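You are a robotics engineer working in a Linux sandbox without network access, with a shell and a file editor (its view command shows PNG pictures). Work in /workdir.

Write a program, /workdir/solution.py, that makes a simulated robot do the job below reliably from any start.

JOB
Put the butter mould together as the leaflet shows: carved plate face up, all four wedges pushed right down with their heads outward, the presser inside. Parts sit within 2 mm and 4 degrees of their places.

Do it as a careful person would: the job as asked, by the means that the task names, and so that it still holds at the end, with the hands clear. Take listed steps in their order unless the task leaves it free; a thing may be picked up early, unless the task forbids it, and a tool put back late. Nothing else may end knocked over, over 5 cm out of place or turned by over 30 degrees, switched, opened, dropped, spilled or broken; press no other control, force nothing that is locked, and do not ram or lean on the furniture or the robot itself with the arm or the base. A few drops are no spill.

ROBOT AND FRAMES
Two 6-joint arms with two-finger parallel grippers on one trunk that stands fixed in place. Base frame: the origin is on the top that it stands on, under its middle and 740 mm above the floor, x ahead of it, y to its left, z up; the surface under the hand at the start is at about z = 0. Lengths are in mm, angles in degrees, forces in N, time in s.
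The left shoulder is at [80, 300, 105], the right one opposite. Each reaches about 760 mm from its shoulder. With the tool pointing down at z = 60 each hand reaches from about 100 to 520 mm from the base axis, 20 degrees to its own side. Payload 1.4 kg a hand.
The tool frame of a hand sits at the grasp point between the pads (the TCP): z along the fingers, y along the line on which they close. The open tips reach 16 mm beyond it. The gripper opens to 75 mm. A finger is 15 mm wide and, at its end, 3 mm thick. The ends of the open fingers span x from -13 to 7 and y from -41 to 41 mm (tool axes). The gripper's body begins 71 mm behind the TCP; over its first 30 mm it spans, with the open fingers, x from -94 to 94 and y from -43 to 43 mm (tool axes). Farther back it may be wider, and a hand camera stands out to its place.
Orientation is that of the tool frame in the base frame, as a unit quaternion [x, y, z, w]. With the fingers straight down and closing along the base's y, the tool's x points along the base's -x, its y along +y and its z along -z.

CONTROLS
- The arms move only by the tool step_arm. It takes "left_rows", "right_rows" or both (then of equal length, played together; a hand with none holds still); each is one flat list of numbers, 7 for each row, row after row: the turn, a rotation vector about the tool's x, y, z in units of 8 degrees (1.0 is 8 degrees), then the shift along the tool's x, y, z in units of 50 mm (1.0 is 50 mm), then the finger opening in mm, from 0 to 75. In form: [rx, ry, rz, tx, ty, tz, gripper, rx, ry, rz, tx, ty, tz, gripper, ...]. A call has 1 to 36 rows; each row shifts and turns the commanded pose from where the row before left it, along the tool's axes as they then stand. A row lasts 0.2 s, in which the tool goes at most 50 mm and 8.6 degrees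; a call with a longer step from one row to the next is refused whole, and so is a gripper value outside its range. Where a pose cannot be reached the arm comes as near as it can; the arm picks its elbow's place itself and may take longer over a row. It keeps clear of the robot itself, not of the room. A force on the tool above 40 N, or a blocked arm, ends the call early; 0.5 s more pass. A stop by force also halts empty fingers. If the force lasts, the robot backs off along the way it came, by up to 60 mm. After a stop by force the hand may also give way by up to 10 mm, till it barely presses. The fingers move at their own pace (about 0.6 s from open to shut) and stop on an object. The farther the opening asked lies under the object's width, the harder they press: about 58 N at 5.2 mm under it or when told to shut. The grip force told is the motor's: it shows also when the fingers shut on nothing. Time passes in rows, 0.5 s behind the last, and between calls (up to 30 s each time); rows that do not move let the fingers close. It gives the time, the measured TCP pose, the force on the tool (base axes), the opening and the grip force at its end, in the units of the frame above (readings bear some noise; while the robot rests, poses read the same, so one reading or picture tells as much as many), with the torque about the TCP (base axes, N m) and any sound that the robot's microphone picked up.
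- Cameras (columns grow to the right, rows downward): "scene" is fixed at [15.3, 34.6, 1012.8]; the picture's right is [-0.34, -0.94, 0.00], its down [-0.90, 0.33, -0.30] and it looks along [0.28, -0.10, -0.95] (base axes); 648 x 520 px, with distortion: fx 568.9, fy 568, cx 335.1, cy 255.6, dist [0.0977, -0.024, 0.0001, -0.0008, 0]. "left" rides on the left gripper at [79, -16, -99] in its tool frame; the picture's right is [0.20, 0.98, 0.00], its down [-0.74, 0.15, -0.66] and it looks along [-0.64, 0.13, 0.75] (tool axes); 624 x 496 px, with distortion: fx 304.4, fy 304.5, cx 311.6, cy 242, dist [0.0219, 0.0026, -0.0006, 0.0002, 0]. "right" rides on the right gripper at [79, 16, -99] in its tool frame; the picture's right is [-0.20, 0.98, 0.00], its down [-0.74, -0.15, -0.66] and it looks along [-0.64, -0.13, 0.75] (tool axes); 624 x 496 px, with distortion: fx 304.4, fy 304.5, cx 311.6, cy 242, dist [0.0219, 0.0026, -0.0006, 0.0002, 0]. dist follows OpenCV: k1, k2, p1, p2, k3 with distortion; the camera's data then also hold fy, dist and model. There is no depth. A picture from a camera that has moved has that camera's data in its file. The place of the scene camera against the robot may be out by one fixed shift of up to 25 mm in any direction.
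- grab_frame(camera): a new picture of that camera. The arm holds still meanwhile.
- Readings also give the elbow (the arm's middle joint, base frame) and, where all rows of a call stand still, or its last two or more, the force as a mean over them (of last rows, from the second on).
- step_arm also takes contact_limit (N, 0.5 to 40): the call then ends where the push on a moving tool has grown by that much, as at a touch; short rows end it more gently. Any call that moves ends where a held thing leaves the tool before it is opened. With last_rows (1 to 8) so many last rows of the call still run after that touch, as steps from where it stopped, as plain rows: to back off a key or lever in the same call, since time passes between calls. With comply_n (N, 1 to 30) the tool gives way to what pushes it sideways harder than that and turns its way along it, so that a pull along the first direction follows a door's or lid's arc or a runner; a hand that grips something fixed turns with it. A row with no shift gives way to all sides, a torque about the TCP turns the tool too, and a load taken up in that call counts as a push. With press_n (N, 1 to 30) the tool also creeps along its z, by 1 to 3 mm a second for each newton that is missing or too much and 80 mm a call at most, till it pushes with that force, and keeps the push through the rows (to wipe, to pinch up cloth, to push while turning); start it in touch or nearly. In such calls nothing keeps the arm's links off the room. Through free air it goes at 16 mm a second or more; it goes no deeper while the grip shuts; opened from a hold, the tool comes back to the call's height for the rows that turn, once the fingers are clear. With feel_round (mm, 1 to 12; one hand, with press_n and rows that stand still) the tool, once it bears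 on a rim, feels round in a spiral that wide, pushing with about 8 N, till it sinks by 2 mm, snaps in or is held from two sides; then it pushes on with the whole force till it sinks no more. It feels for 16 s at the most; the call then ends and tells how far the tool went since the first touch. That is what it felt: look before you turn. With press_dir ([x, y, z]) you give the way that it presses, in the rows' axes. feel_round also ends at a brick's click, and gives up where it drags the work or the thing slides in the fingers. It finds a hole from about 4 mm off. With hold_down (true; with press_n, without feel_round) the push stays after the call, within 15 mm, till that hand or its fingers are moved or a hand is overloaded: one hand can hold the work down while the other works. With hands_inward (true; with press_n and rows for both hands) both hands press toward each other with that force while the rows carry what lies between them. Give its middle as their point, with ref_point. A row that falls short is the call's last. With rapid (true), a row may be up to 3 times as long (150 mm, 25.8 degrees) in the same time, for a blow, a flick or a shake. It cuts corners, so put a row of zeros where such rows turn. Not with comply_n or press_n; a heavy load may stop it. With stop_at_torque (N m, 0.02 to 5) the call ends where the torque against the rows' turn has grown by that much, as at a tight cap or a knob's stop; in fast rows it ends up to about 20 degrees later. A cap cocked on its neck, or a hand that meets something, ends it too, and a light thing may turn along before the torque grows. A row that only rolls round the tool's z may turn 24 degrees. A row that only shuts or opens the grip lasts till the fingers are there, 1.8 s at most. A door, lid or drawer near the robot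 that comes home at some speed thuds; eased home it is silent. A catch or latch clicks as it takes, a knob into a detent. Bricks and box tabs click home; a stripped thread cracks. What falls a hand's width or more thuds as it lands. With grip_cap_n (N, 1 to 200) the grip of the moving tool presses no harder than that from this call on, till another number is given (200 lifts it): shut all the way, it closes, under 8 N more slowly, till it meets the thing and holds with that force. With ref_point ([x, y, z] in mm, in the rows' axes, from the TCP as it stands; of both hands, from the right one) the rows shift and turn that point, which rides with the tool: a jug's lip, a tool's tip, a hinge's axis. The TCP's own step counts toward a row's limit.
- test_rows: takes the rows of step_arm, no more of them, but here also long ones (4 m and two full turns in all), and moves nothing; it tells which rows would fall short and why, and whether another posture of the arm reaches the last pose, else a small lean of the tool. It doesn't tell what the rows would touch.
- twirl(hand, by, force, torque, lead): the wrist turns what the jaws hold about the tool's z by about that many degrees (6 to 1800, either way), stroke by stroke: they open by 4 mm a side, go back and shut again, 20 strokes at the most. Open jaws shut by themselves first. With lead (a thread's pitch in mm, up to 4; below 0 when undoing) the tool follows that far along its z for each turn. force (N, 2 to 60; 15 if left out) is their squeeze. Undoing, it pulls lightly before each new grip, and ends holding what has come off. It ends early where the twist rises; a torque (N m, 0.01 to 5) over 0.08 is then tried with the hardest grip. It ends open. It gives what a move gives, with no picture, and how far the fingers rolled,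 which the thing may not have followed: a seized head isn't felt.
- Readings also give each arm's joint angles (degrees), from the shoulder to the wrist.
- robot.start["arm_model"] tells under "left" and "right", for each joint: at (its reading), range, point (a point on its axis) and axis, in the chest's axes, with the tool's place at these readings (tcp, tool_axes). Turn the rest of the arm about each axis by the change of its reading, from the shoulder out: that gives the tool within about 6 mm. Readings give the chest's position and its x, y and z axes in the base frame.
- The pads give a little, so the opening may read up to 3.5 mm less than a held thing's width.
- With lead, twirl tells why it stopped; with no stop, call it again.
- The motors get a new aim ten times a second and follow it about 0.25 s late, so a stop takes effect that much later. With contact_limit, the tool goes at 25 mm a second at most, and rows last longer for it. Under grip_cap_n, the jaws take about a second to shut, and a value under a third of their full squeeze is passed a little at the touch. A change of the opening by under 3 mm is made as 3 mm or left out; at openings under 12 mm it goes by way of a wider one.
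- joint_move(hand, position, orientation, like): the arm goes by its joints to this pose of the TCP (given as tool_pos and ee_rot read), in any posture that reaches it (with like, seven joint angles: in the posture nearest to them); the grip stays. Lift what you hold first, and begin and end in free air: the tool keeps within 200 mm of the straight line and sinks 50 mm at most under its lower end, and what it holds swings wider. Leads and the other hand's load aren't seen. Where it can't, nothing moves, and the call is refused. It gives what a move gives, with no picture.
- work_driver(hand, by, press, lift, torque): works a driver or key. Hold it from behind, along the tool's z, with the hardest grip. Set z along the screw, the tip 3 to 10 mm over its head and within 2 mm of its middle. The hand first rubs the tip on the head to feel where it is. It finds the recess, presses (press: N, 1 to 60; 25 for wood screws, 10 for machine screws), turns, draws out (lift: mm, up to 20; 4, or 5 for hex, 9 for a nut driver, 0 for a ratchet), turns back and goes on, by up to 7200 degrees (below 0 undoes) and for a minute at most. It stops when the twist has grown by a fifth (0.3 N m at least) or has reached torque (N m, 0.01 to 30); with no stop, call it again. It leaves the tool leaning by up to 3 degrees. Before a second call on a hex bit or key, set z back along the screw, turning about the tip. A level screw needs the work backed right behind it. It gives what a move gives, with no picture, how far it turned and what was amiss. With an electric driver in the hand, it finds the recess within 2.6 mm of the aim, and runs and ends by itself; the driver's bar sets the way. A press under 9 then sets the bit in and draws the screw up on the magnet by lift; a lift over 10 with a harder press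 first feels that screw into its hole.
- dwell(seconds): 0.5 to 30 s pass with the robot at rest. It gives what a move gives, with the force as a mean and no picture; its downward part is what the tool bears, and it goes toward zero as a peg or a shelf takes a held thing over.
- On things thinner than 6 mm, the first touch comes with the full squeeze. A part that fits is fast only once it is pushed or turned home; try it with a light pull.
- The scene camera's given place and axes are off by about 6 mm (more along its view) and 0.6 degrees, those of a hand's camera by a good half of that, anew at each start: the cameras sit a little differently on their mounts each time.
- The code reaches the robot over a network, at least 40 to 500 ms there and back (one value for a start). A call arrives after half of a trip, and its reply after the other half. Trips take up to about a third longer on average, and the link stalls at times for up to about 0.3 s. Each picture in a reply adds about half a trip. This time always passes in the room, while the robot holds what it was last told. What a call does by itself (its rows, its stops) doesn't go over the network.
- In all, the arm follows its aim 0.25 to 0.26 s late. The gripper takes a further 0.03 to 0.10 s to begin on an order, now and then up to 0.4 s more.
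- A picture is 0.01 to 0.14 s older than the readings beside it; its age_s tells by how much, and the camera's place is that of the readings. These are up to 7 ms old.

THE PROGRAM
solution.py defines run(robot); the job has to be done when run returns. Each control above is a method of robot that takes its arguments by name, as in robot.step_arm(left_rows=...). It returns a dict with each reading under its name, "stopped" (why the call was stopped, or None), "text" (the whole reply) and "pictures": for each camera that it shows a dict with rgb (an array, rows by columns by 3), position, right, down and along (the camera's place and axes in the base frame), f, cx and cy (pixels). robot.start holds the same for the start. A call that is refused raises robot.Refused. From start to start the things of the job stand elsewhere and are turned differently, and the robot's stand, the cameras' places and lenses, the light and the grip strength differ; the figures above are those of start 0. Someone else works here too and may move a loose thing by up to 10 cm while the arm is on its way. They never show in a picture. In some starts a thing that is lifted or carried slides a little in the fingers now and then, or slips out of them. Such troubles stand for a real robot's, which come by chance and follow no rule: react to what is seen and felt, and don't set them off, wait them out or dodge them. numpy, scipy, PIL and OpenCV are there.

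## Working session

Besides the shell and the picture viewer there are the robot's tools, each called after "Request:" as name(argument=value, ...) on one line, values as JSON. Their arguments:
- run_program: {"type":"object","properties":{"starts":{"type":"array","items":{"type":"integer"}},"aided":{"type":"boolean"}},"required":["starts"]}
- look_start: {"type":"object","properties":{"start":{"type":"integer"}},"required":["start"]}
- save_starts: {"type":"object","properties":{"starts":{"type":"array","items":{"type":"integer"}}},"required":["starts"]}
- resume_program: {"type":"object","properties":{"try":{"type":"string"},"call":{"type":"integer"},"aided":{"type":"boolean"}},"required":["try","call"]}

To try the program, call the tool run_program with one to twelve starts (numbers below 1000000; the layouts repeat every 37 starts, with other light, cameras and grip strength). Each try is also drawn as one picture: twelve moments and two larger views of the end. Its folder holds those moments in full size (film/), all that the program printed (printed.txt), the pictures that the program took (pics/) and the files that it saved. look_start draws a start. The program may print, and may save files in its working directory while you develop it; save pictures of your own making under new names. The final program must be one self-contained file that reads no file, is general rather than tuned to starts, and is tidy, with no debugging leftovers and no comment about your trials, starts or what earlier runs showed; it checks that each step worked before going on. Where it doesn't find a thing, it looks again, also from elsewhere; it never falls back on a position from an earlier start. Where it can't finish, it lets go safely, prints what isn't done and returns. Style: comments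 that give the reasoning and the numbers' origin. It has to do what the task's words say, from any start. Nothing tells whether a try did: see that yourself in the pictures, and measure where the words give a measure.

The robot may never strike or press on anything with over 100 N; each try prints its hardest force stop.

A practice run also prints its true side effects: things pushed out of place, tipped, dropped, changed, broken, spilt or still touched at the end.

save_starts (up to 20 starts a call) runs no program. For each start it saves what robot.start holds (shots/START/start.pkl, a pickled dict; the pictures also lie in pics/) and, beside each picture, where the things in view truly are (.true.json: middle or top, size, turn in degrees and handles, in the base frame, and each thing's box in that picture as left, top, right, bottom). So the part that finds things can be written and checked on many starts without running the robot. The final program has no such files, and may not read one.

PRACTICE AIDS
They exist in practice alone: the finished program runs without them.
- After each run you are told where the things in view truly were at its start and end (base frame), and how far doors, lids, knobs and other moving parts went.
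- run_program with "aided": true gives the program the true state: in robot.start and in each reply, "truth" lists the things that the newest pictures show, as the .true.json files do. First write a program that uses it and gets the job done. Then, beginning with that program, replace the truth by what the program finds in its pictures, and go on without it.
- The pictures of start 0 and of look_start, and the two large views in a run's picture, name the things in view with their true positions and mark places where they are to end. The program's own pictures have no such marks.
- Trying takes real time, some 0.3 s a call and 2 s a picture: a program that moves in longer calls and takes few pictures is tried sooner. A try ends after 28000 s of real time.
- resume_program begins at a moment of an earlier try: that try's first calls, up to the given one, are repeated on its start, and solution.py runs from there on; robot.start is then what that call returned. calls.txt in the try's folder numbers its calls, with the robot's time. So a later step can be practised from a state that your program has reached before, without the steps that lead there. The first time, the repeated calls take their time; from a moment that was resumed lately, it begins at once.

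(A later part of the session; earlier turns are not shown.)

```bash
cd /workdir/dev; wc -l src/*.py later/*.py *.py; cat src/00* src/10_geometry.py src/15_shapes.py 2>/dev/null
```

```text
   167 src/10_geometry.py
   103 src/15_shapes.py
    53 src/20_kinematics.py
   221 src/30_vision.py
    81 src/35_woodmap.py
    97 src/40_world.py
   163 src/50_hand.py
   334 src/60_bench.py
   180 src/70_plan.py
   102 later/70_plan.py
   120 later/80_job.py
    30 ba_parts.py
    70 base.py
     6 build.py
    13 crop.py
    98 debug.py
    26 dry.py
     6 ed.py
    85 explib.py
    86 feas.py
    27 feas2.py
     9 fingerpar.py
     8 lk.py
    14 mont.py
    29 params.py
     4 show_ba.py
    24 sim.py
     3 x1.py
    24 x2.py
  2183 total
import itertools

import cv2
import numpy as np
from scipy.spatial import ConvexHull
from scipy.spatial.transform import Rotation

# ---------------------------------------------------------------------------
# Poses: 4 x 4 matrices; lengths in mm, angles in degrees
# ---------------------------------------------------------------------------


def shift(x=0.0, y=0.0, z=0.0):
    T = np.eye(4)
    T[:3, 3] = x, y, z
    return T


def turn(axis, angle):
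    """A turn about the x, y or z axis (axis 0, 1 or 2)."""
    c, s = np.cos(np.radians(angle)), np.sin(np.radians(angle))
    i, j = (axis + 1) % 3, (axis + 2) % 3
    T = np.eye(4)
    T[i, i], T[i, j], T[j, i], T[j, j] = c, -s, s, c
    return T


def rx(angle):
    return turn(0, angle)


def ry(angle):
    return turn(1, angle)


def rz(angle):
    return turn(2, angle)


def inv(T):
    out = np.eye(4)
    out[:3, :3] = T[:3, :3].T
    out[:3, 3] = -T[:3, :3].T @ T[:3, 3]
    return out


def apply(T, points):
    return np.asarray(points, float) @ T[:3, :3].T + T[:3, 3]


def pose_of(vector):
    """The pose for [shift x, y, z, rotation vector x, y, z]."""
    T = shift(*vector[:3])
    T[:3, :3] = cv2.Rodrigues(np.radians(np.array(vector[3:], float)))[0]
    return T


def vector_of(T):
    return np.r_[T[:3, 3], Rotation.from_matrix(T[:3, :3]).as_rotvec(degrees=True)]


def yaw_of(T):
    return np.degrees(np.arctan2(T[1, 0], T[0, 0]))


def norm(v):
    return float(np.linalg.norm(v))


def unit(v):
    return v / (np.linalg.norm(v, axis=-1, keepdims=True) + 1e-12)


# ---------------------------------------------------------------------------
# Solids: unions of convex pieces, with sample points along their edges
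# ---------------------------------------------------------------------------


def box(x0, x1, y0, y1, z0, z1):
    return np.array(list(itertools.product((x0, x1), (y0, y1), (z0, z1))), float)


def prism(outline_xz, y0, y1):
    return np.array([(x, y, z) for x, z in outline_xz for y in (y0, y1)], float)


def lathe(profile_rz, x=0.0, sides=20):
    angles = np.arange(sides) * 2 * np.pi / sides
    return np.array([(x + r * np.cos(a), r * np.sin(a), z) for r, z in profile_rz for a in angles])


class Solid:
    """A shape that can be drawn into a picture and tested for collisions.

    marks are lines drawn on a face that looks up, such as the rim of a hole.
    """

    def __init__(self, pieces, marks=(), step=3.0, edges=True):
        self.pieces = pieces
        self.corners = np.vstack(pieces)
        self.middle = (self.corners.min(0) + self.corners.max(0)) / 2
        self.radius = np.linalg.norm(self.corners - self.middle, axis=1).max()
        hulls = [ConvexHull(piece) for piece in pieces]
        self.planes = [np.unique(hull.equations.round(5), axis=0) for hull in hulls]
        if edges:
            self._sample_edges(hulls, marks, step)

    def depth(self, points):
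        """Distance from the surface (a lower bound near corners); negative inside."""
        return np.min([(points @ p[:, :3].T + p[:, 3]).max(-1) for p in self.planes], axis=0)

    def first_hit(self, eye, rays, grow=0.0):
        """The least t > 0 at which eye + t * ray enters the solid, else infinity."""
        first = np.full(len(rays), np.inf)
        along = rays @ (self.middle - eye)
        reach = (self.middle - eye) @ (self.middle - eye) - (self.radius + 2 * grow + 1) ** 2
        near = np.flatnonzero(along * np.abs(along) >= reach * (rays * rays).sum(1)) if reach > 0 \
            else np.arange(len(rays))
        if len(near):
            for planes in self.planes:
                rate = planes[:, :3] @ rays[near].T
                rate[np.abs(rate) < 1e-9] = 1e-9
                t = (grow - planes[:, :3] @ eye - planes[:, 3])[:, None] / rate
                enter = np.where(rate < 0, t, 0).max(0)
                leave = np.where(rate > 0, t, np.inf).min(0)
                first[near] = np.minimum(first[near], np.where(enter < leave, enter, np.inf))
        return first

    def _sample_edges(self, hulls, marks, step):
        ends, share, offset = [], [], 0
        for piece, hull in zip(self.pieces, hulls):
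            for i, neighbours in enumerate(hull.neighbors):
                for k, j in enumerate(neighbours):
                    if j > i and hull.equations[i, :3] @ hull.equations[j, :3] < 0.9999:
                        a, b = np.delete(hull.simplices[i], k)
                        count = max(1, round(norm(piece[a] - piece[b]) / step))
                        ends += [(offset + a, offset + b)] * count
                        share += list((np.arange(count) + 0.5) / count)
            offset += len(piece)
        ends, share = np.array(ends), np.array(share)[:, None]
        a, b = self.corners[ends[:, 0]], self.corners[ends[:, 1]]
        points, tangents = a + (b - a) * share, unit(b - a)
        # A small ring round each point shows the faces that meet there in the
        # whole solid; where pieces merely join, half of the ring is inside.
        u = unit(np.cross(tangents, [0.3, 0.5, 0.81]))
        v = np.cross(tangents, u)

        def spoke(angle):
            return np.cos(angle)[..., None] * u + np.sin(angle)[..., None] * v

        count = 120
        inside = np.array([self.depth(points + 0.1 * spoke(np.array(k * 2 * np.pi / count))) < 1e-3
                           for k in range(count)])
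        begins, stops = inside & ~np.roll(inside, 1, 0), ~inside & np.roll(inside, 1, 0)
        bend = 180 - inside.sum(0) * 360 / count
        keep = (begins.sum(0) == 1) & (np.abs(bend) > 5)
        _, first = np.unique(points.round(1), axis=0, return_index=True)
        keep &= np.isin(np.arange(len(points)), first)
        face_a = spoke((begins.argmax(0) - 0.5) * 2 * np.pi / count - np.pi / 2)
        face_b = spoke((stops.argmax(0) - 0.5) * 2 * np.pi / count + np.pi / 2)
        columns = [points[keep], tangents[keep], face_a[keep], face_b[keep], bend[keep]]
        for line in marks:
            line = np.array(line, float)
            up = np.tile([0.0, 0.0, 1.0], (len(line) - 1, 1))
            more = [(line[1:] + line[:-1]) / 2, unit(line[1:] - line[:-1]), up, up, np.full(len(up), -90.0)]
            columns = [np.concatenate(pair) for pair in zip(columns, more)]
        self.points, self.tangents, self.face_a, self.face_b, self.bend = columns

# ---------------------------------------------------------------------------
# The shapes, as measured in close pictures. A part's x runs along it and its
# origin is the middle of its underside; a wedge's origin is the tip of its
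# straight back, and its head stands out toward +x.
# ---------------------------------------------------------------------------

BOTH = (-1, 1)
BOARD_TOP, GROOVE_FLOOR, PLATE_TOP = 16.0, 11.0, 27.0
SIDE_Y = 36.5        # the middle of the grooves and of the mortises
SHOULDER_X = 70.0    # where a side's tenons begin
TENON_TOP = 47.2
RACK_FLOOR, RACK_SLOTS = 8.0, (-78, -26, 26, 78)
PLACES_IN_RACK = [shift(x, 0, RACK_FLOOR) @ rz(90) for x in RACK_SLOTS]  # the sides, then the ends
PLACES_IN_BLOCK = [shift(x, 0, 6) @ ry(1) for x in (-64.5, -26.5, 11.5, 49.5)]


def circle(x, radius, z):
    return [(x + radius * np.cos(a), radius * np.sin(a), z) for a in np.linspace(0, 2 * np.pi, 13)]


def board_shape():
    pieces = [box(-135, 135, -62, 62, 0, GROOVE_FLOOR), box(-70.7, 70.7, -28.4, 28.4, GROOVE_FLOOR, BOARD_TOP)]
    for s in BOTH:
        pieces += [box(s * 70.7, s * 135, -62, 62, GROOVE_FLOOR, BOARD_TOP),
                   box(-70.7, 70.7, s * 44.6, s * 62, GROOVE_FLOOR, BOARD_TOP),
                   lathe([(3, BOARD_TOP), (3, 20.5), (1.3, 24)], s * 52, 12)]
    return Solid(pieces)


def side_shape():
    pieces = [box(-SHOULDER_X, SHOULDER_X, -7.5, 7.5, 0, 70)]
    low, top = TENON_TOP - 24, TENON_TOP
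    for s in BOTH:
        chamfer = box(s * 110, s * 110, -5, 5, low + 2.5, top - 2.5)[4:]
        pieces += [box(s * SHOULDER_X, s * 83.6, -7.5, 7.5, low, top),
                   box(s * 83.6, s * 97, 4, 7.5, low, top), box(s * 83.6, s * 97, -7.5, -4, low, top),
                   np.vstack([box(s * 97, s * 106.7, -7.5, 7.5, low, top), chamfer])]
    return Solid(pieces)


def end_shape():
    low, top = 17.0, 42.5
    arch = [(s * x, z) for x, z in ((60, top), (60, 59.7), (45, 70.1), (22, 75.2)) for s in BOTH] + [(0, 76)]
    return Solid([box(-60, 60, -7, 7, 0, low), box(-28.4, 28.4, -7, 7, low, top), prism(arch, -7, 7)]
                 + [box(s * 44.6, s * 60, -7, 7, low, top) for s in BOTH])


def wedge_shape():
    return Solid([prism([(0, 0), (7.3, 0), (11.8, 37.8), (0, 37.8)], -3.5, 3.5),
                  prism([(0, 37.8), (19.6, 37.8), (19.6, 67.7), (15.4, 74), (0, 74)], -3.5, 3.5)], step=1.5)


def presser_shape():
    base = np.vstack([box(-67, 67, -26, 26, 0, 0)[::2], box(-69, 69, -28, 28, 2, 12.2)])
    return Solid([base, lathe([(13, 12.2), (10, 18.6)]), lathe([(10, 18.6), (10, 48)]),
                  lathe([(10, 48), (14, 57), (14, 78), (8, 84)])])


def rack_shape():
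    return Solid([box(-95, 95, -55, 55, 0, RACK_FLOOR)]
                 + [box(x + s * 8.7, x + s * 15, -55, 55, RACK_FLOOR, 20) for x in RACK_SLOTS for s in BOTH])


SHAPES = {
    "board": board_shape(),
    "plate": Solid([box(-69, 69, -28, 28, 0, 11)], marks=[circle(s * 52, 4, 11) for s in BOTH]),
    "side": side_shape(),
    "end": end_shape(),
    "wedge": wedge_shape(),
    "presser": presser_shape(),
    "block": Solid([box(-80, 80, -22, 22, 0, 30)]),
    "rack": rack_shape(),
}
# The ways in which a thing may lie on the table.
RESTS = {kind: [np.eye(4)] for kind in SHAPES}
# The camera pole and the arms' feet.
STAND = Solid([box(-45, 45, -45, 45, 0, 1000)] + [box(-10, 130, s * 230, s * 370, 0, 150) for s in BOTH], edges=False)


def finger_shape(sign):
    """A finger in the tool's frame, with its pad at y = 0. Levels: z, near edge, far edge, pad, back."""
    levels = [(14, 6.7, -4, -0.3, 2.5), (1.2, 6.9, -17.4, 0.1, 4.6), (-13.2, 7.2, -28.6, 0.5, 7),
              (-43.3, 7.3, -52.1, 1.4, 19.4), (-54, 7.4, -60.5, 1.7, 23.8)]
    rings = [box(far, near, sign * pad, sign * back, z, z)[::2] for z, near, far, pad, back in levels]
    return Solid([np.vstack(pair) for pair in zip(rings, rings[1:])], step=1.5)


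def grid(x0, x1, y0, y1, z0, z1, step=12):
    """Points on the faces of a box."""
    axes = [np.linspace(a, b, int(np.ceil(abs(b - a) / step)) + 1) for a, b in ((x0, x1), (y0, y1), (z0, z1))]
    points = np.array(list(itertools.product(*axes)))
    return points[((points == (x0, y0, z0)) | (points == (x1, y1, z1))).any(1)]


FINGERS = {sign: finger_shape(sign) for sign in BOTH}
# What of the gripper's body may stand between its camera and the work.
BODY = Solid([box(-94, 12, -66, 66, -100, -54)], edges=False)
TIP = 16.0  # how far the fingertips reach beyond the TCP
# For keeping clear: a finger, and the left hand's body, wrist motor, camera and camera arm, 3 mm too large.
FINGER_POINTS = np.vstack([FINGERS[1].points[::3], box(-4, 7, 0, 3, TIP, TIP), grid(-62, 8, 2, 24, -62, -62)])
HAND_POINTS = np.vstack([grid(-97, 15, -46, 46, -101, -68), grid(-80, -8, -36, 36, -200, -101, 25),
                         grid(67, 110, -37, 3, -127, -80), grid(0, 70, -8, -8, -125, -125)])
```

```bash
cd /workdir/dev; cat src/20_kinematics.py src/40_world.py
```

```text
# ---------------------------------------------------------------------------
# The arms' kinematics (lengths as robot.start["arm_model"] gives them)
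# ---------------------------------------------------------------------------

DOWN = np.diag([-1.0, 1.0, -1.0, 1.0])  # the tool with its fingers straight down
UPPER_ARM, FOREARM, WRIST = 264.0, (245.0, 0.0, 60.0), 74.0
WRIST_TO_TCP = (-44.0, 0.0, -166.25)
# Base turn, shoulder, elbow, wrist pitch, wrist swing, roll.
LOWEST = np.array([-148.0, -88.0, 2.0, -88.0, -88.0, -118.0])
HIGHEST = np.array([148.0, 118.0, 175.0, 88.0, 88.0, 118.0])
SIGN = {"left": 1, "right": -1}


def foot_of(side):
    return np.array([60.0, 300.0 * SIGN[side], 105.0])


def links(side, q):
    """The frames of shoulder, elbow, wrist pitch, wrist and tool."""
    shoulder = shift(*foot_of(side)) @ rz(q[0]) @ shift(20) @ ry(q[1])
    elbow = shoulder @ shift(0, 0, UPPER_ARM) @ ry(q[2] - 90)
    pitch = elbow @ shift(*FOREARM) @ ry(q[3] - 90)
    wrist = pitch @ shift(0, 0, -WRIST) @ rx(q[4]) @ rz(q[5])
    return shoulder, elbow, pitch, wrist, wrist @ shift(*WRIST_TO_TCP) @ DOWN


def forward(side, q):
    return links(side, q)[-1]


def inverse(side, tools, offsets=0.0):
    """Joint readings for one or many tool poses, and how far (degrees) they stay from any limit.

    offsets are what the true angles have beyond their readings.
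    """
    axes = tools[..., :3, :3] @ DOWN[:3, :3]
    x, y, z = np.moveaxis(tools[..., :3, 3] - axes @ WRIST_TO_TCP - foot_of(side), -1, 0)
    base = np.arctan2(y, x)
    c, s = np.cos(base)[..., None], np.sin(base)[..., None]
    ahead, across = c * axes[..., 0, :] + s * axes[..., 1, :], c * axes[..., 1, :] - s * axes[..., 0, :]
    pitch = np.arctan2(ahead[..., 2], axes[..., 2, 2])
    swing, roll = np.arcsin(np.clip(-across[..., 2], -1, 1)), np.arctan2(across[..., 0], across[..., 1])
    out, up = np.hypot(x, y) - 20 + WRIST * np.sin(pitch), z + WRIST * np.cos(pitch)
    span, forearm = np.hypot(out, up), np.hypot(FOREARM[0], FOREARM[2])
    bend = np.arccos(np.clip((span ** 2 - UPPER_ARM ** 2 - forearm ** 2) / (2 * UPPER_ARM * forearm), -1, 1))
    shoulder = np.arctan2(out, up) - np.arctan2(forearm * np.sin(bend), UPPER_ARM + forearm * np.cos(bend))
    elbow = bend + np.arctan2(FOREARM[2], FOREARM[0])
    q = np.degrees(np.stack([base, shoulder, elbow, pitch + np.pi - shoulder - elbow, swing, roll], -1))
    q = q - offsets
    # Toward the stretched arm, 3 mm of reach count as a degree.
    room = np.minimum(np.minimum(q - LOWEST, HIGHEST - q).min(-1), (UPPER_ARM + forearm - 2 - span) / 3)
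    return q, room

# ---------------------------------------------------------------------------
# What is known: the arms' errors and the things' places, in one Kalman filter
# ---------------------------------------------------------------------------


class Unknown:
    """Six numbers that pictures correct. This one is a pose, corrected in its own frame."""

    def moved(self, value, delta):
        return value @ pose_of(delta)


class Offsets(Unknown):
    def moved(self, value, delta):
        return value + delta


class Thing(Unknown):
    """A thing with its pose in its parent's frame: the table (None), another thing or a hand."""

    def __init__(self, kind, values):
        self.kind, self.solid, self.values = kind, SHAPES[kind], values
        self.parent, self.seat = None, None
        self.last_place = None   # where to look first when it has gone

    @property
    def root(self):
        return self.parent.root if isinstance(self.parent, Thing) else self

    @property
    def known(self):
        return self.root in self.values

    @property
    def held(self):
        return isinstance(self.parent, Hand)

    def moved(self, value, delta):
        # A held thing shifts and turns about the pads, and a loose one on the table.
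        if self.held:
            return pose_of(delta) @ value
        pivot = shift(*value[:3, 3]) if self.parent is None else value
        return pivot @ pose_of(delta) @ inv(pivot) @ value

    def pose(self, values=None):
        values = values or self.values
        return values[self] if self.parent is None else self.parent.pose(values) @ values[self]


class Belief:
    """The values of all unknowns, and their joint covariance."""

    def __init__(self):
        self.values, self.slots, self.covariance = {}, {}, np.zeros((0, 0))

    def enrol(self, key):
        self.slots[key] = len(self.covariance) + np.arange(6)
        self.covariance = np.pad(self.covariance, (0, 6))
        return key

    def declare(self, key, value, spread):
        """Starts afresh with this value, give or take spread."""
        self.values[key] = value
        self.fade(key, 0.0, spread)

    def fade(self, key, keep, spread):
        """Keeps that share of the unknown's error and adds new doubt to it."""
        slot = self.slots[key]
        self.covariance[slot] *= keep
        self.covariance[:, slot] *= keep
        self.covariance[slot, slot] += np.square(spread)

    def loosen(self, key, spread):
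        self.fade(key, 1.0, spread)

    def whiten(self, keys):
        """A matrix that turns independent unit errors in these keys into errors of all unknowns."""
        slots = np.concatenate([self.slots[key] for key in keys])
        variances, axes = np.linalg.eigh(self.covariance[np.ix_(slots, slots)])
        counts = variances > 1e-4
        return self.covariance[:, slots] @ (axes[:, counts] / np.sqrt(variances[counts]))

    def tried(self, keys, delta):
        return {**self.values, **{key: key.moved(self.values[key], delta[self.slots[key]]) for key in keys}}

    def absorb(self, gain, x, information):
        self.values.update(self.tried(list(self.values), gain @ x))
        self.covariance -= gain @ (np.eye(len(x)) - np.linalg.inv(information)) @ gain.T

    def state(self):
        return dict(self.values), self.covariance.copy()

    def restore(self, state):
        self.values.clear()
        self.values.update(state[0])
        self.covariance = state[1].copy()
```

```bash
cd /workdir/dev; cat src/50_hand.py
```

```text
# ---------------------------------------------------------------------------
# One arm. Poses outside this class are true poses; the robot's readings
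# differ from them by joint offsets, which the pictures reveal.
# ---------------------------------------------------------------------------

# The readings are "mostly 2 to 6 degrees" off, most of it in the wrist.
OFFSET_SPREAD = np.array([1.0, 1.5, 2.0, 2.5, 2.5, 4.0])
# What the offsets leave unexplained: backlash and bending (mm, degrees).
SLACK_SPREAD = np.array([1.5, 1.5, 1.5, 0.4, 0.4, 0.4])
# A hand camera sits off its given place by a good half of 6 mm and 0.6 degrees.
MOUNT_SPREAD = np.array([2.0, 2.0, 4.0, 0.35, 0.35, 0.35])
# mm in a row of 0.2 s; the robot allows 50 mm and 8.6 degrees.
FAST, SLOW, CREEP = 42.0, 10.0, 2.5
MOST_TURN = 7.5
# Degrees for each joint, a little more than its friction holds back; the signs
# make the joints' effects on the tool nearly cancel.
SHAKE = np.array([0.7, 1.1, -1.1, 1.0, -1.0, -0.8])
DYING_AWAY = (0.72, -0.58, 0.47, -0.38, 0.28, -0.16, 0.0)


class Setback(Exception):
    """A step did not work; it may be tried again."""


class Hand:
    def __init__(self, robot, side, belief):
        self.robot, self.side, self.belief, self.values = robot, side, belief, belief.values
        self.note(robot.start)
        self.aim, self.opening = self.q.copy(), 75.0
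        self.load, self.load_gap = None, 0.0
        self.droop = np.zeros(6)   # how far the aim must lie beyond the joints, through weight
        self.q_seen = self.q.copy()
        self.given_mount = inv(forward(side, self.q)) @ View(robot.start["pictures"][side]).given
        self.offsets, self.slack, self.mount = map(belief.enrol, (Offsets(), Unknown(), Unknown()))
        belief.declare(self.offsets, np.zeros(6), OFFSET_SPREAD)
        belief.declare(self.slack, np.eye(4), SLACK_SPREAD)
        belief.declare(self.mount, self.given_mount, MOUNT_SPREAD)
        # The offsets are such that the fingertips are only "some millimetres" off.
        gain = belief.whiten([self.offsets])
        slopes = np.array([forward(side, self.q + 0.01 * column)[:3, 3] - forward(side, self.q)[:3, 3]
                           for column in gain[belief.slots[self.offsets]].T]).T / 0.01
        belief.absorb(gain, np.zeros(6), np.eye(6) + slopes.T @ slopes / 6.0 ** 2)

    def note(self, reply):
        read = shift(*reply[self.side + "_tool_pos"])
        read[:3, :3] = Rotation.from_quat(reply[self.side + "_ee_rot"]).as_matrix()
        self.q, self.gap = inverse(self.side, read)[0], reply[self.side + "_finger_gap"]

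    def holds(self):
        return self.gap > 0.6 * self.load_gap

    def pose(self, values=None, q=None):
        values = values or self.values
        return forward(self.side, (self.q if q is None else q) + values[self.offsets]) @ values[self.slack]

    def camera(self, values=None):
        return self.pose(values) @ (values or self.values)[self.mount]

    def joints(self, tools):
        return inverse(self.side, tools @ inv(self.values[self.slack]), self.values[self.offsets])

    def points(self, opening):
        """Points on the fingers, the body, the wrist motor and the camera, in the tool's frame."""
        return np.vstack([HAND_POINTS * (1, SIGN[self.side], 1),
                          *((FINGER_POINTS + (0, opening / 2, 0)) * (1, sign, 1) for sign in BOTH)])

    def picture(self):
        """A new picture; its place also tells how far the joints have crept since the last reading."""
        view = View(self.robot.grab_frame(camera=self.side)["pictures"][self.side])
        self.q = inverse(self.side, view.given @ inv(self.given_mount))[0]
        keep = 0.8 * np.exp(-np.abs(self.q - self.q_seen).max() / 40)
        self.values[self.slack] = pose_of(keep * vector_of(self.values[self.slack]))
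        self.belief.fade(self.slack, keep, SLACK_SPREAD * np.sqrt(1 - keep ** 2))
        self.q_seen = self.q.copy()
        return view

    def play(self, aims, **options):
        """Gives the joints these aims, one for each row."""
        for first in range(0, len(aims), 36):
            rows = []
            for aim in aims[first:first + 36]:
                step = vector_of(inv(forward(self.side, self.aim)) @ forward(self.side, aim))
                rows += [*step[3:] / 8, *step[:3] / 50, self.opening]
                self.aim = aim
            reply = self.robot.step_arm(**{self.side + "_rows": [float(x) for x in rows]}, **options)
            self.note(reply)
            short = [key for key in reply if "out of reach" in key]
            if reply["stopped"] or short:
                self.aim = self.q.copy()
                raise Setback(reply["stopped"] or short[0])
            if self.load and not self.holds():
                raise Setback(f"the {self.load.kind} has left the fingers")

    def follow(self, path, speed=FAST, shaking=False, settle=False):
        """Moves the joints along a closely sampled path, easing in and out.

        Friction leaves the tool up to 3 mm off its aim. A light shaking on the
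        way, or one that dies away at the end (settle), brings that to 0.4 mm.
        """
        path = np.vstack([self.aim, np.array(path) + self.droop])
        tools = [forward(self.side, q) for q in path]
        steps = np.array([vector_of(inv(a) @ b) for a, b in zip(tools, tools[1:])])
        lengths = np.maximum(np.linalg.norm(steps[:, :3], axis=1) / speed,
                             np.linalg.norm(steps[:, 3:], axis=1) / min(MOST_TURN, speed / 2))
        along = np.r_[0, np.cumsum(lengths + 1e-6)]
        for count in itertools.count(1):
            pace = np.minimum(np.minimum(np.arange(count) + 1, count - np.arange(count)) * SLOW / speed, 1)
            if pace.sum() >= along[-1]:
                break
        marks = np.cumsum(pace) / pace.sum() * along[-1]
        aims = np.array([np.interp(marks, along, column) for column in path.T]).T
        if shaking:
            aims[:-1] += 0.45 * np.outer((-1) ** np.arange(count - 1), SHAKE)
        if settle:
            aims = np.vstack([aims, aims[-1] + np.outer(DYING_AWAY, SHAKE)])
        self.play(np.clip(aims, LOWEST + 0.3, HIGHEST - 0.3))
        if settle:
            self.droop = np.clip(self.aim - self.q, -2, 2)

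    def line(self, *goals):
        """The joints' path for straight moves of the tool through these poses."""
        path, here = [], self.pose(q=self.aim - self.droop)
        for goal in goals:
            step = vector_of(inv(here) @ goal)
            count = int(max(norm(step[:3]) / 8, norm(step[3:]) / 3)) + 1
            path += [here @ pose_of(step * k / count) for k in range(1, count + 1)]
            here = goal
        q, room = self.joints(np.array(path))
        if room.min() < -1:
            raise Setback("out of reach")
        return q

    def move(self, *goals, speed=SLOW, **how):
        self.follow(self.line(*goals), speed, **how)

    def grip(self, opening):
        self.opening = opening
        self.play([self.aim])

    def relax(self):
        """Takes the aim back to where the tool stands, so that it no longer pushes."""
        self.follow([self.q], SLOW)

    def lifted(self, tool, height):
        """The joints for the tool raised by so much, leaning outward as little as the arm's reach allows."""
        q, room = self.joints(tool)
        about = shift(*tool[:3, 3]) @ rz(q[0])
        leaning = shift(z=height) @ about @ LEANS @ inv(about) @ tool
        joints, rooms = self.joints(leaning)
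        good = np.flatnonzero(rooms > min(3.0, room - 0.5))
        return joints[good[0]] if len(good) else None

    def sink(self, tool, height, settle=False):
        """Comes down from above till the hand is that high over a pose."""
        above = self.pose()[2, 3] - tool[2, 3]
        path = [self.lifted(tool, h) for h in np.linspace(above, height, int(abs(above - height) / 8) + 2)]
        if path[-1] is None:
            raise Setback("out of reach")
        self.follow([q for q in path if q is not None], 2 * SLOW, settle=settle)


LEANS = np.array([ry(-angle) for angle in np.arange(0, 75, 0.5)])
```

```bash
cd /workdir/dev; cat src/60_bench.py
```

```text
# ---------------------------------------------------------------------------
# The bench: two hands, the things, looking at them and getting past them
# ---------------------------------------------------------------------------

STOCK = {"board": 1, "plate": 1, "side": 2, "end": 2, "wedge": 4, "presser": 1, "block": 1, "rack": 1}
PARKED = np.array([40.0, -30.0, 95.0, 85.0, 0.0, 0.0])  # folded over its foot and swung aside (left arm)
# The leaflet and the walls stand beyond the work, so no hand swings about farther out than this.
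AHEAD, ASIDE = 490.0, 640.0
# Shares of a thing's edges that are found where they are expected. A right
# pose gives about 0.85, and a wrong one seldom more than 0.4.
SURE, GOOD, SEEN = 0.9, 0.72, 0.58
# More doubt to try where a thing may have been nudged, or have slid between the pads.
NUDGED = [np.array([8, 8, 0, 0, 0, 3])]
SLID = [np.array([3, 0.3, 3, 0.5, 4, 0.5]), np.array([10, 0.5, 10, 1, 15, 1])]
# The middle of the work space first, then all round it.
SURVEY = [(330, 300), (330, -300), (330, 0), (300, 560), (260, -520), (520, 150), (520, -150), (160, 0),
          (500, 450), (480, -450), (720, 0)]


def flat(mm, degrees):
    """The doubt about a thing that lies on something level."""
    return np.array([mm, mm, 0, 0, 0, degrees])


def in_free_air(points):
    return points[:, 0].max() < AHEAD and np.abs(points[:, 1]).max() < ASIDE and STAND.depth(points).min() > 15


class ThingFit(Fit):
    """The fit of some things, or else of the fingers, to a picture of a hand's camera."""

    def __init__(self, view, hand, fitted=(), around=()):
        self.belief, self.things = hand.belief, [*fitted, *(thing for thing in around if thing not in fitted)]
        keys = [hand.offsets, hand.slack, hand.mount, *fitted] if fitted else [hand.mount]
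        keys += {thing.root: 0 for thing in fitted if thing.root not in keys}
        self.gain = self.belief.whiten(keys)
        items = [Item(thing.solid, thing in fitted) for thing in self.things]
        items += [Item(FINGERS[sign], not fitted, False, 1.2) for sign in BOTH] + [Item(BODY, False, False)]

        def poses_of(x):
            values = self.belief.tried(keys, self.gain @ x)
            eye, tool = inv(hand.camera(values)), inv(values[hand.mount])
            return ([eye @ thing.pose(values) for thing in self.things]
                    + [tool @ shift(y=sign * hand.gap / 2) for sign in BOTH] + [tool])

        super().__init__(view, items, poses_of, self.gain.shape[1])

    def tally(self, things=None):
        """How many edge points of these things, or of all, were found, and how many are in sight."""
        chosen = slice(None) if things is None else [self.things.index(thing) for thing in things]
        return self.found[chosen].sum(), self.count[chosen].sum()

    def share(self, things=None):
        found, count = self.tally(things)
        return found / max(count, 1)

    def merit(self):
        found, count = self.tally()
        return found - (count - found)

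    def accept(self):
        self.belief.absorb(self.gain, self.x, self.information)


class Bench:
    def __init__(self, robot):
        self.robot, self.belief = robot, Belief()
        self.values = self.belief.values
        self.hands = [Hand(robot, side, self.belief) for side in SIGN]
        self.things = [self.belief.enrol(Thing(kind, self.values)) for kind, n in STOCK.items() for _ in range(n)]
        self.board, self.block, self.rack = (self.all(kind)[0] for kind in ("board", "block", "rack"))
        for part, pose in zip(self.all("side") + self.all("end"), PLACES_IN_RACK):
            self.put(part, self.rack, pose, np.array([2, 0.7, 0.2, 1, 0.1, 0.5]))
        for part, pose in zip(self.all("wedge"), PLACES_IN_BLOCK):
            self.put(part, self.block, pose, np.array([1, 0.5, 0.5, 1, 1.5, 1.5]))
        for hand in self.hands:
            # The open fingers' outlines show how the camera sits on the hand.
            fit = ThingFit(View(robot.start["pictures"][hand.side]), hand).search().polish()
            if fit.share() > SEEN:
                fit.accept()

    def all(self, kind):
        return [thing for thing in self.things if thing.kind == kind]

    def group(self, head):
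        """A thing with all that stands in or on it."""
        return [thing for thing in self.things if head in (thing, thing.parent)]

    def put(self, thing, parent, pose, spread):
        thing.parent = parent
        self.belief.declare(thing, pose, spread)

    def forget(self, thing):
        thing.last_place = thing.pose()[:2, 3]
        thing.parent = thing.seat = None
        del self.values[thing]

    # -- looking ------------------------------------------------------------

    def in_view(self, view, hand):
        eye = inv(hand.camera())
        found = []
        for thing in self.things:
            if thing.known:
                points = apply(eye @ thing.pose(), thing.solid.points[::5])
                if np.any((points[:, 2] > 30) & view.shows(view.project(points), -30)):
                    found.append(thing)
        return found

    def look(self, hand, doubtful=(), view=None):
        """Takes a picture and corrects what is known.

        Returns for each thing whether it is where it was expected, as far as the
        picture tells. A loose thing that plainly is not, is forgotten.
        """
        view = view or hand.picture()
        things, groups, verdicts = self.in_view(view, hand), {}, {}
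        for thing in things:
            groups.setdefault(thing if thing in doubtful else thing.root, []).append(thing)
        for head in groups:
            if head.root is head:
                self.belief.loosen(head, np.full(6, 0.15) if head.held else flat(0.2, 0.05))

        def note(fit, head):
            for thing in groups[head]:
                found, count = fit.tally([thing])
                if count >= 25 and not 0.3 < found / count < 0.5:
                    verdicts[thing] = found / count >= 0.5
            found, count = fit.tally(groups[head])
            verdicts.pop(head, None)
            if count >= (25 if fit.share(groups[head]) > SEEN else 50):
                verdicts[head] = fit.share(groups[head]) > SEEN

        # What stands where it was shows where the camera is; the rest is then sought one by one.
        steady = [head for head in groups if not head.held and head not in doubtful]
        while steady:
            fit = ThingFit(view, hand, [thing for head in steady for thing in groups[head]], things).search().polish()
            poor = [head for head in steady if fit.share(groups[head]) < GOOD and fit.tally(groups[head])[1] >= 10]
            if not poor:
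                if fit.tally()[0] >= 25:
                    fit.accept()
                    for head in steady:
                        note(fit, head)
                break
            steady = [head for head in steady if head not in poor]
        for head in sorted(groups, key=lambda thing: thing.root is not thing or thing.held):
            if head not in steady:
                note(self.follow_up(view, hand, head, groups[head], things), head)
        for head in groups:
            if head.parent is None and verdicts.get(head) is False:
                self.forget(head)
        return verdicts

    def follow_up(self, view, hand, head, group, things):
        """Fits a group where it is expected, then with more doubt; that must fit clearly better to count."""
        before, best = self.belief.state(), None
        for doubt in [np.zeros(6), *(SLID if head.held else NUDGED if head.parent is None else [])]:
            self.belief.restore(before)
            self.belief.loosen(head, doubt)
            fit = ThingFit(view, hand, group, things).search()
            fit = (fit.search(6) if doubt.any() else fit).polish()
            if best is None or fit.merit() > best.merit() + max(20, 0.15 * best.tally()[1]):
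                best, state = fit, self.belief.state()
            if best.share() > SURE or best.tally()[1] < 25:
                break
        self.belief.restore(before)
        if best.share() > SEEN and best.tally()[1] >= 25:
            self.belief.restore(state)
            best.accept()
        return best

    # -- searching ----------------------------------------------------------

    def missing(self):
        return [thing for thing in self.things if thing.root is thing and not thing.known]

    def view_point(self, point, distance, slant=0):
        """Brings a camera to look at a point from about that far and that slant. Returns its hand."""
        ways = np.array(list(itertools.product(range(0, 360, 30), range(0, 65, 10), range(0, 360, 20),
                                               (0.85, 1.0, 1.3, 1.7, 2.2))))
        eyes = np.tile(np.eye(4), (len(ways), 1, 1))
        eyes[:, :3, :3] = Rotation.from_euler("ZYZ", ways[:, :3], degrees=True).as_matrix()
        eyes[:, :3, 3] = (*point, 30) + eyes[:, :3, 2] * distance * ways[:, 3:]
        options = []
        for hand in self.hands:
            # The fingers fill the picture's lower half, so the point goes 18 degrees above its middle.
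            tools = eyes @ DOWN @ inv(self.values[hand.mount] @ rx(18))
            joints, rooms = hand.joints(tools)
            costs = (np.abs(ways[:, 1] - slant) + 60 * np.abs(ways[:, 3] - 1) + np.abs(joints[:, 4:]).sum(1) / 15
                     + norm(point - foot_of(hand.side)[:2]) / 15)
            options += [(costs[k], hand, tools[k], joints[k]) for k in np.flatnonzero(rooms > 4)]
        points, safe = {hand: self.moving_points(hand) for hand in self.hands}, self.safe_height()
        for _, hand, tool, q in sorted(options, key=lambda option: option[0]):
            there = apply(tool, points[hand])
            if there[:, 2].min() > safe and in_free_air(there):
                self.park(self.other(hand))
                hand.opening = 0.0
                self.cross(hand, q, settle=True)
                return hand
        raise Setback("no place to look from")

    def likely_places(self, view, hand, low=(120, -700), high=(820, 780)):
        """(score, thing, pose) for the missing things in a picture of a hand or of the scene, the best first."""
        if hand:
            self.look(hand, view=view)
            known = ThingFit(view, hand, around=self.in_view(view, hand))
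            wood = WoodMap(view, hand.camera(), known.items, known.poses_of(known.x), low, high)
        else:
            # The scene camera may be out by 25 mm, so the known things get a wide berth.
            known = [thing for thing in self.things if thing.known]
            wood = WoodMap(view, view.given, [Item(thing.solid, grow=15.0) for thing in known],
                           [inv(view.given) @ thing.pose() for thing in known], low, high)
        places = []
        for root in self.missing():
            group = self.group(root)
            for rest in RESTS[root.kind]:
                poses = [thing.pose({**self.values, root: rest}) for thing in group]
                places += [(score, root, pose @ rest)
                           for score, pose in wood.places([thing.solid for thing in group], poses, 4)]
        return sorted(places, key=lambda place: -place[0])

    def identify(self, point, size, slant):
        """Looks closely at a point and takes the missing thing that fits best there, if any does."""
        hand = self.view_point(point, 210 + 1.4 * size, slant)
        view = hand.picture()
        places = self.likely_places(view, hand, point - 70, point + 70)
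        before, best, state = self.belief.state(), None, None
        for score, root, pose in places:
            if score > max(1.35, places[0][0] - 0.3):
                # Till the arm's errors are known, the place may be some centimetres off.
                self.belief.declare(root, pose, flat(40, 8))
                things = self.in_view(view, hand)
                fit = ThingFit(view, hand, [thing for thing in things if thing.root is root], things)
                fit.search(12).search(6).search(3).polish()
                # Plate and presser have the same outline, but only the plate is carved.
                right_kind = root.kind not in ("plate", "presser") or \
                    looks_carved(view, fit.poses_of(fit.x)[0]) == (root.kind == "plate")
                if right_kind and fit.share() > GOOD and (best is None or fit.merit() > best.merit()):
                    best, state = fit, self.belief.state()
                self.belief.restore(before)
        if best:
            self.belief.restore(state)
            best.accept()

    def search(self):
        """Finds the things whose places are not known.

        The scene camera, then the hands from here and there, give leads. A thing in
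        full view scores about 1.8; a second round, from lower down, takes up weaker leads.
        """
        points = [thing.last_place for thing in self.missing() if thing.last_place is not None]
        for (slant, enough), point in itertools.product(((0, 1.6), (30, 1.42)), [None, *points, *np.array(SURVEY)]):
            if not self.missing():
                return
            if point is None:
                for hand in self.hands:
                    self.park(hand)
                places = self.likely_places(View(self.robot.grab_frame(camera="scene")["pictures"]["scene"]), None)
            else:
                hand = self.view_point(point, 400, slant)
                places = self.likely_places(hand.picture(), hand)
            tried = []
            for score, root, pose in places:
                lead = apply(pose, root.solid.middle)[:2]
                if score > enough and not root.known and all(norm(lead - other) > 80 for other in tried) \
                        and self.clearance(np.array([[*lead, 5]])) > 10:
                    tried.append(lead)
                    self.identify(lead, root.solid.radius, slant + 25)

    # -- keeping clear ------------------------------------------------------

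    def other(self, hand):
        return self.hands[hand is self.hands[0]]

    def obstacles(self, ignore=()):
        return [thing for thing in self.things if thing.known and not thing.root.held and thing not in ignore]

    def clearance(self, points, ignore=(), far=40.0):
        """The least distance of points from the things that are not held, up to far."""
        least = far
        for solid, pose in [(STAND, np.eye(4)), *((thing.solid, thing.pose()) for thing in self.obstacles(ignore))]:
            local = apply(inv(pose), points)
            near = local[np.all((local > solid.corners.min(0) - least) & (local < solid.corners.max(0) + least), -1)]
            if len(near):
                least = min(least, solid.depth(near).min())
        return least

    def safe_height(self):
        """20 mm over the tallest thing; a seated wedge, at 95 mm, is taller than any loose part."""
        return 20 + max([95, *(apply(thing.pose(), thing.solid.corners)[:, 2].max() for thing in self.obstacles())])

    def moving_points(self, hand):
        """Points on a hand and on what it carries, in the tool's frame."""
        carried = self.group(hand.load) if hand.load else []
        return np.vstack([hand.points(hand.gap if hand.load else max(hand.gap, hand.opening))]
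                         + [apply(inv(hand.pose()) @ thing.pose(), thing.solid.points[::3]) for thing in carried])

    def way_up(self, hand, tool):
        """The joints' path straight up from a pose, till the hand and its load are over everything."""
        path, points, safe = [], self.moving_points(hand), self.safe_height()
        for height in np.arange(0, 400, 8.0):
            q = hand.lifted(tool, height)
            if q is None:
                break
            path.append(q)
            if apply(hand.pose(q=q), points)[:, 2].min() > safe:
                break
        if not path:
            raise Setback("out of reach")
        return path

    def cross(self, hand, goal, settle=False):
        """Lifts the hand and takes it to these joint angles, folding the arm as far as a safe swing needs."""
        up, points, safe = self.way_up(hand, hand.pose()), self.moving_points(hand), self.safe_height()
        start = up[-1]
        short = np.abs(goal - start).max() < 12
        for fold in np.arange(0, 1.01, 0.1):
            a, b = (q + fold * (PARKED - q) * [0, 1, 1, 1, 0, 0] for q in (start, goal))
            swept = np.vstack([apply(hand.pose(q=q), points) for q in np.linspace(a, b, 12)])
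            if short or (swept[:, 2].min() > safe - 5 and in_free_air(swept)):
                break
        legs = [np.linspace(p, q, int(np.abs(q - p).max() / 3) + 2) for p, q in ((start, a), (a, b), (b, goal))]
        hand.follow(np.vstack([up, *legs]), settle=settle)

    def park(self, hand):
        q = PARKED * [SIGN[hand.side], 1, 1, 1, 1, 1]
        if np.abs(hand.q - q).max() > 5:
            self.cross(hand, q)

    def go_above(self, hand, tool):
        """Takes the hand to a safe height over a pose, with the other one out of its way."""
        self.park(self.other(hand))
        self.cross(hand, self.way_up(hand, tool)[-1])
```

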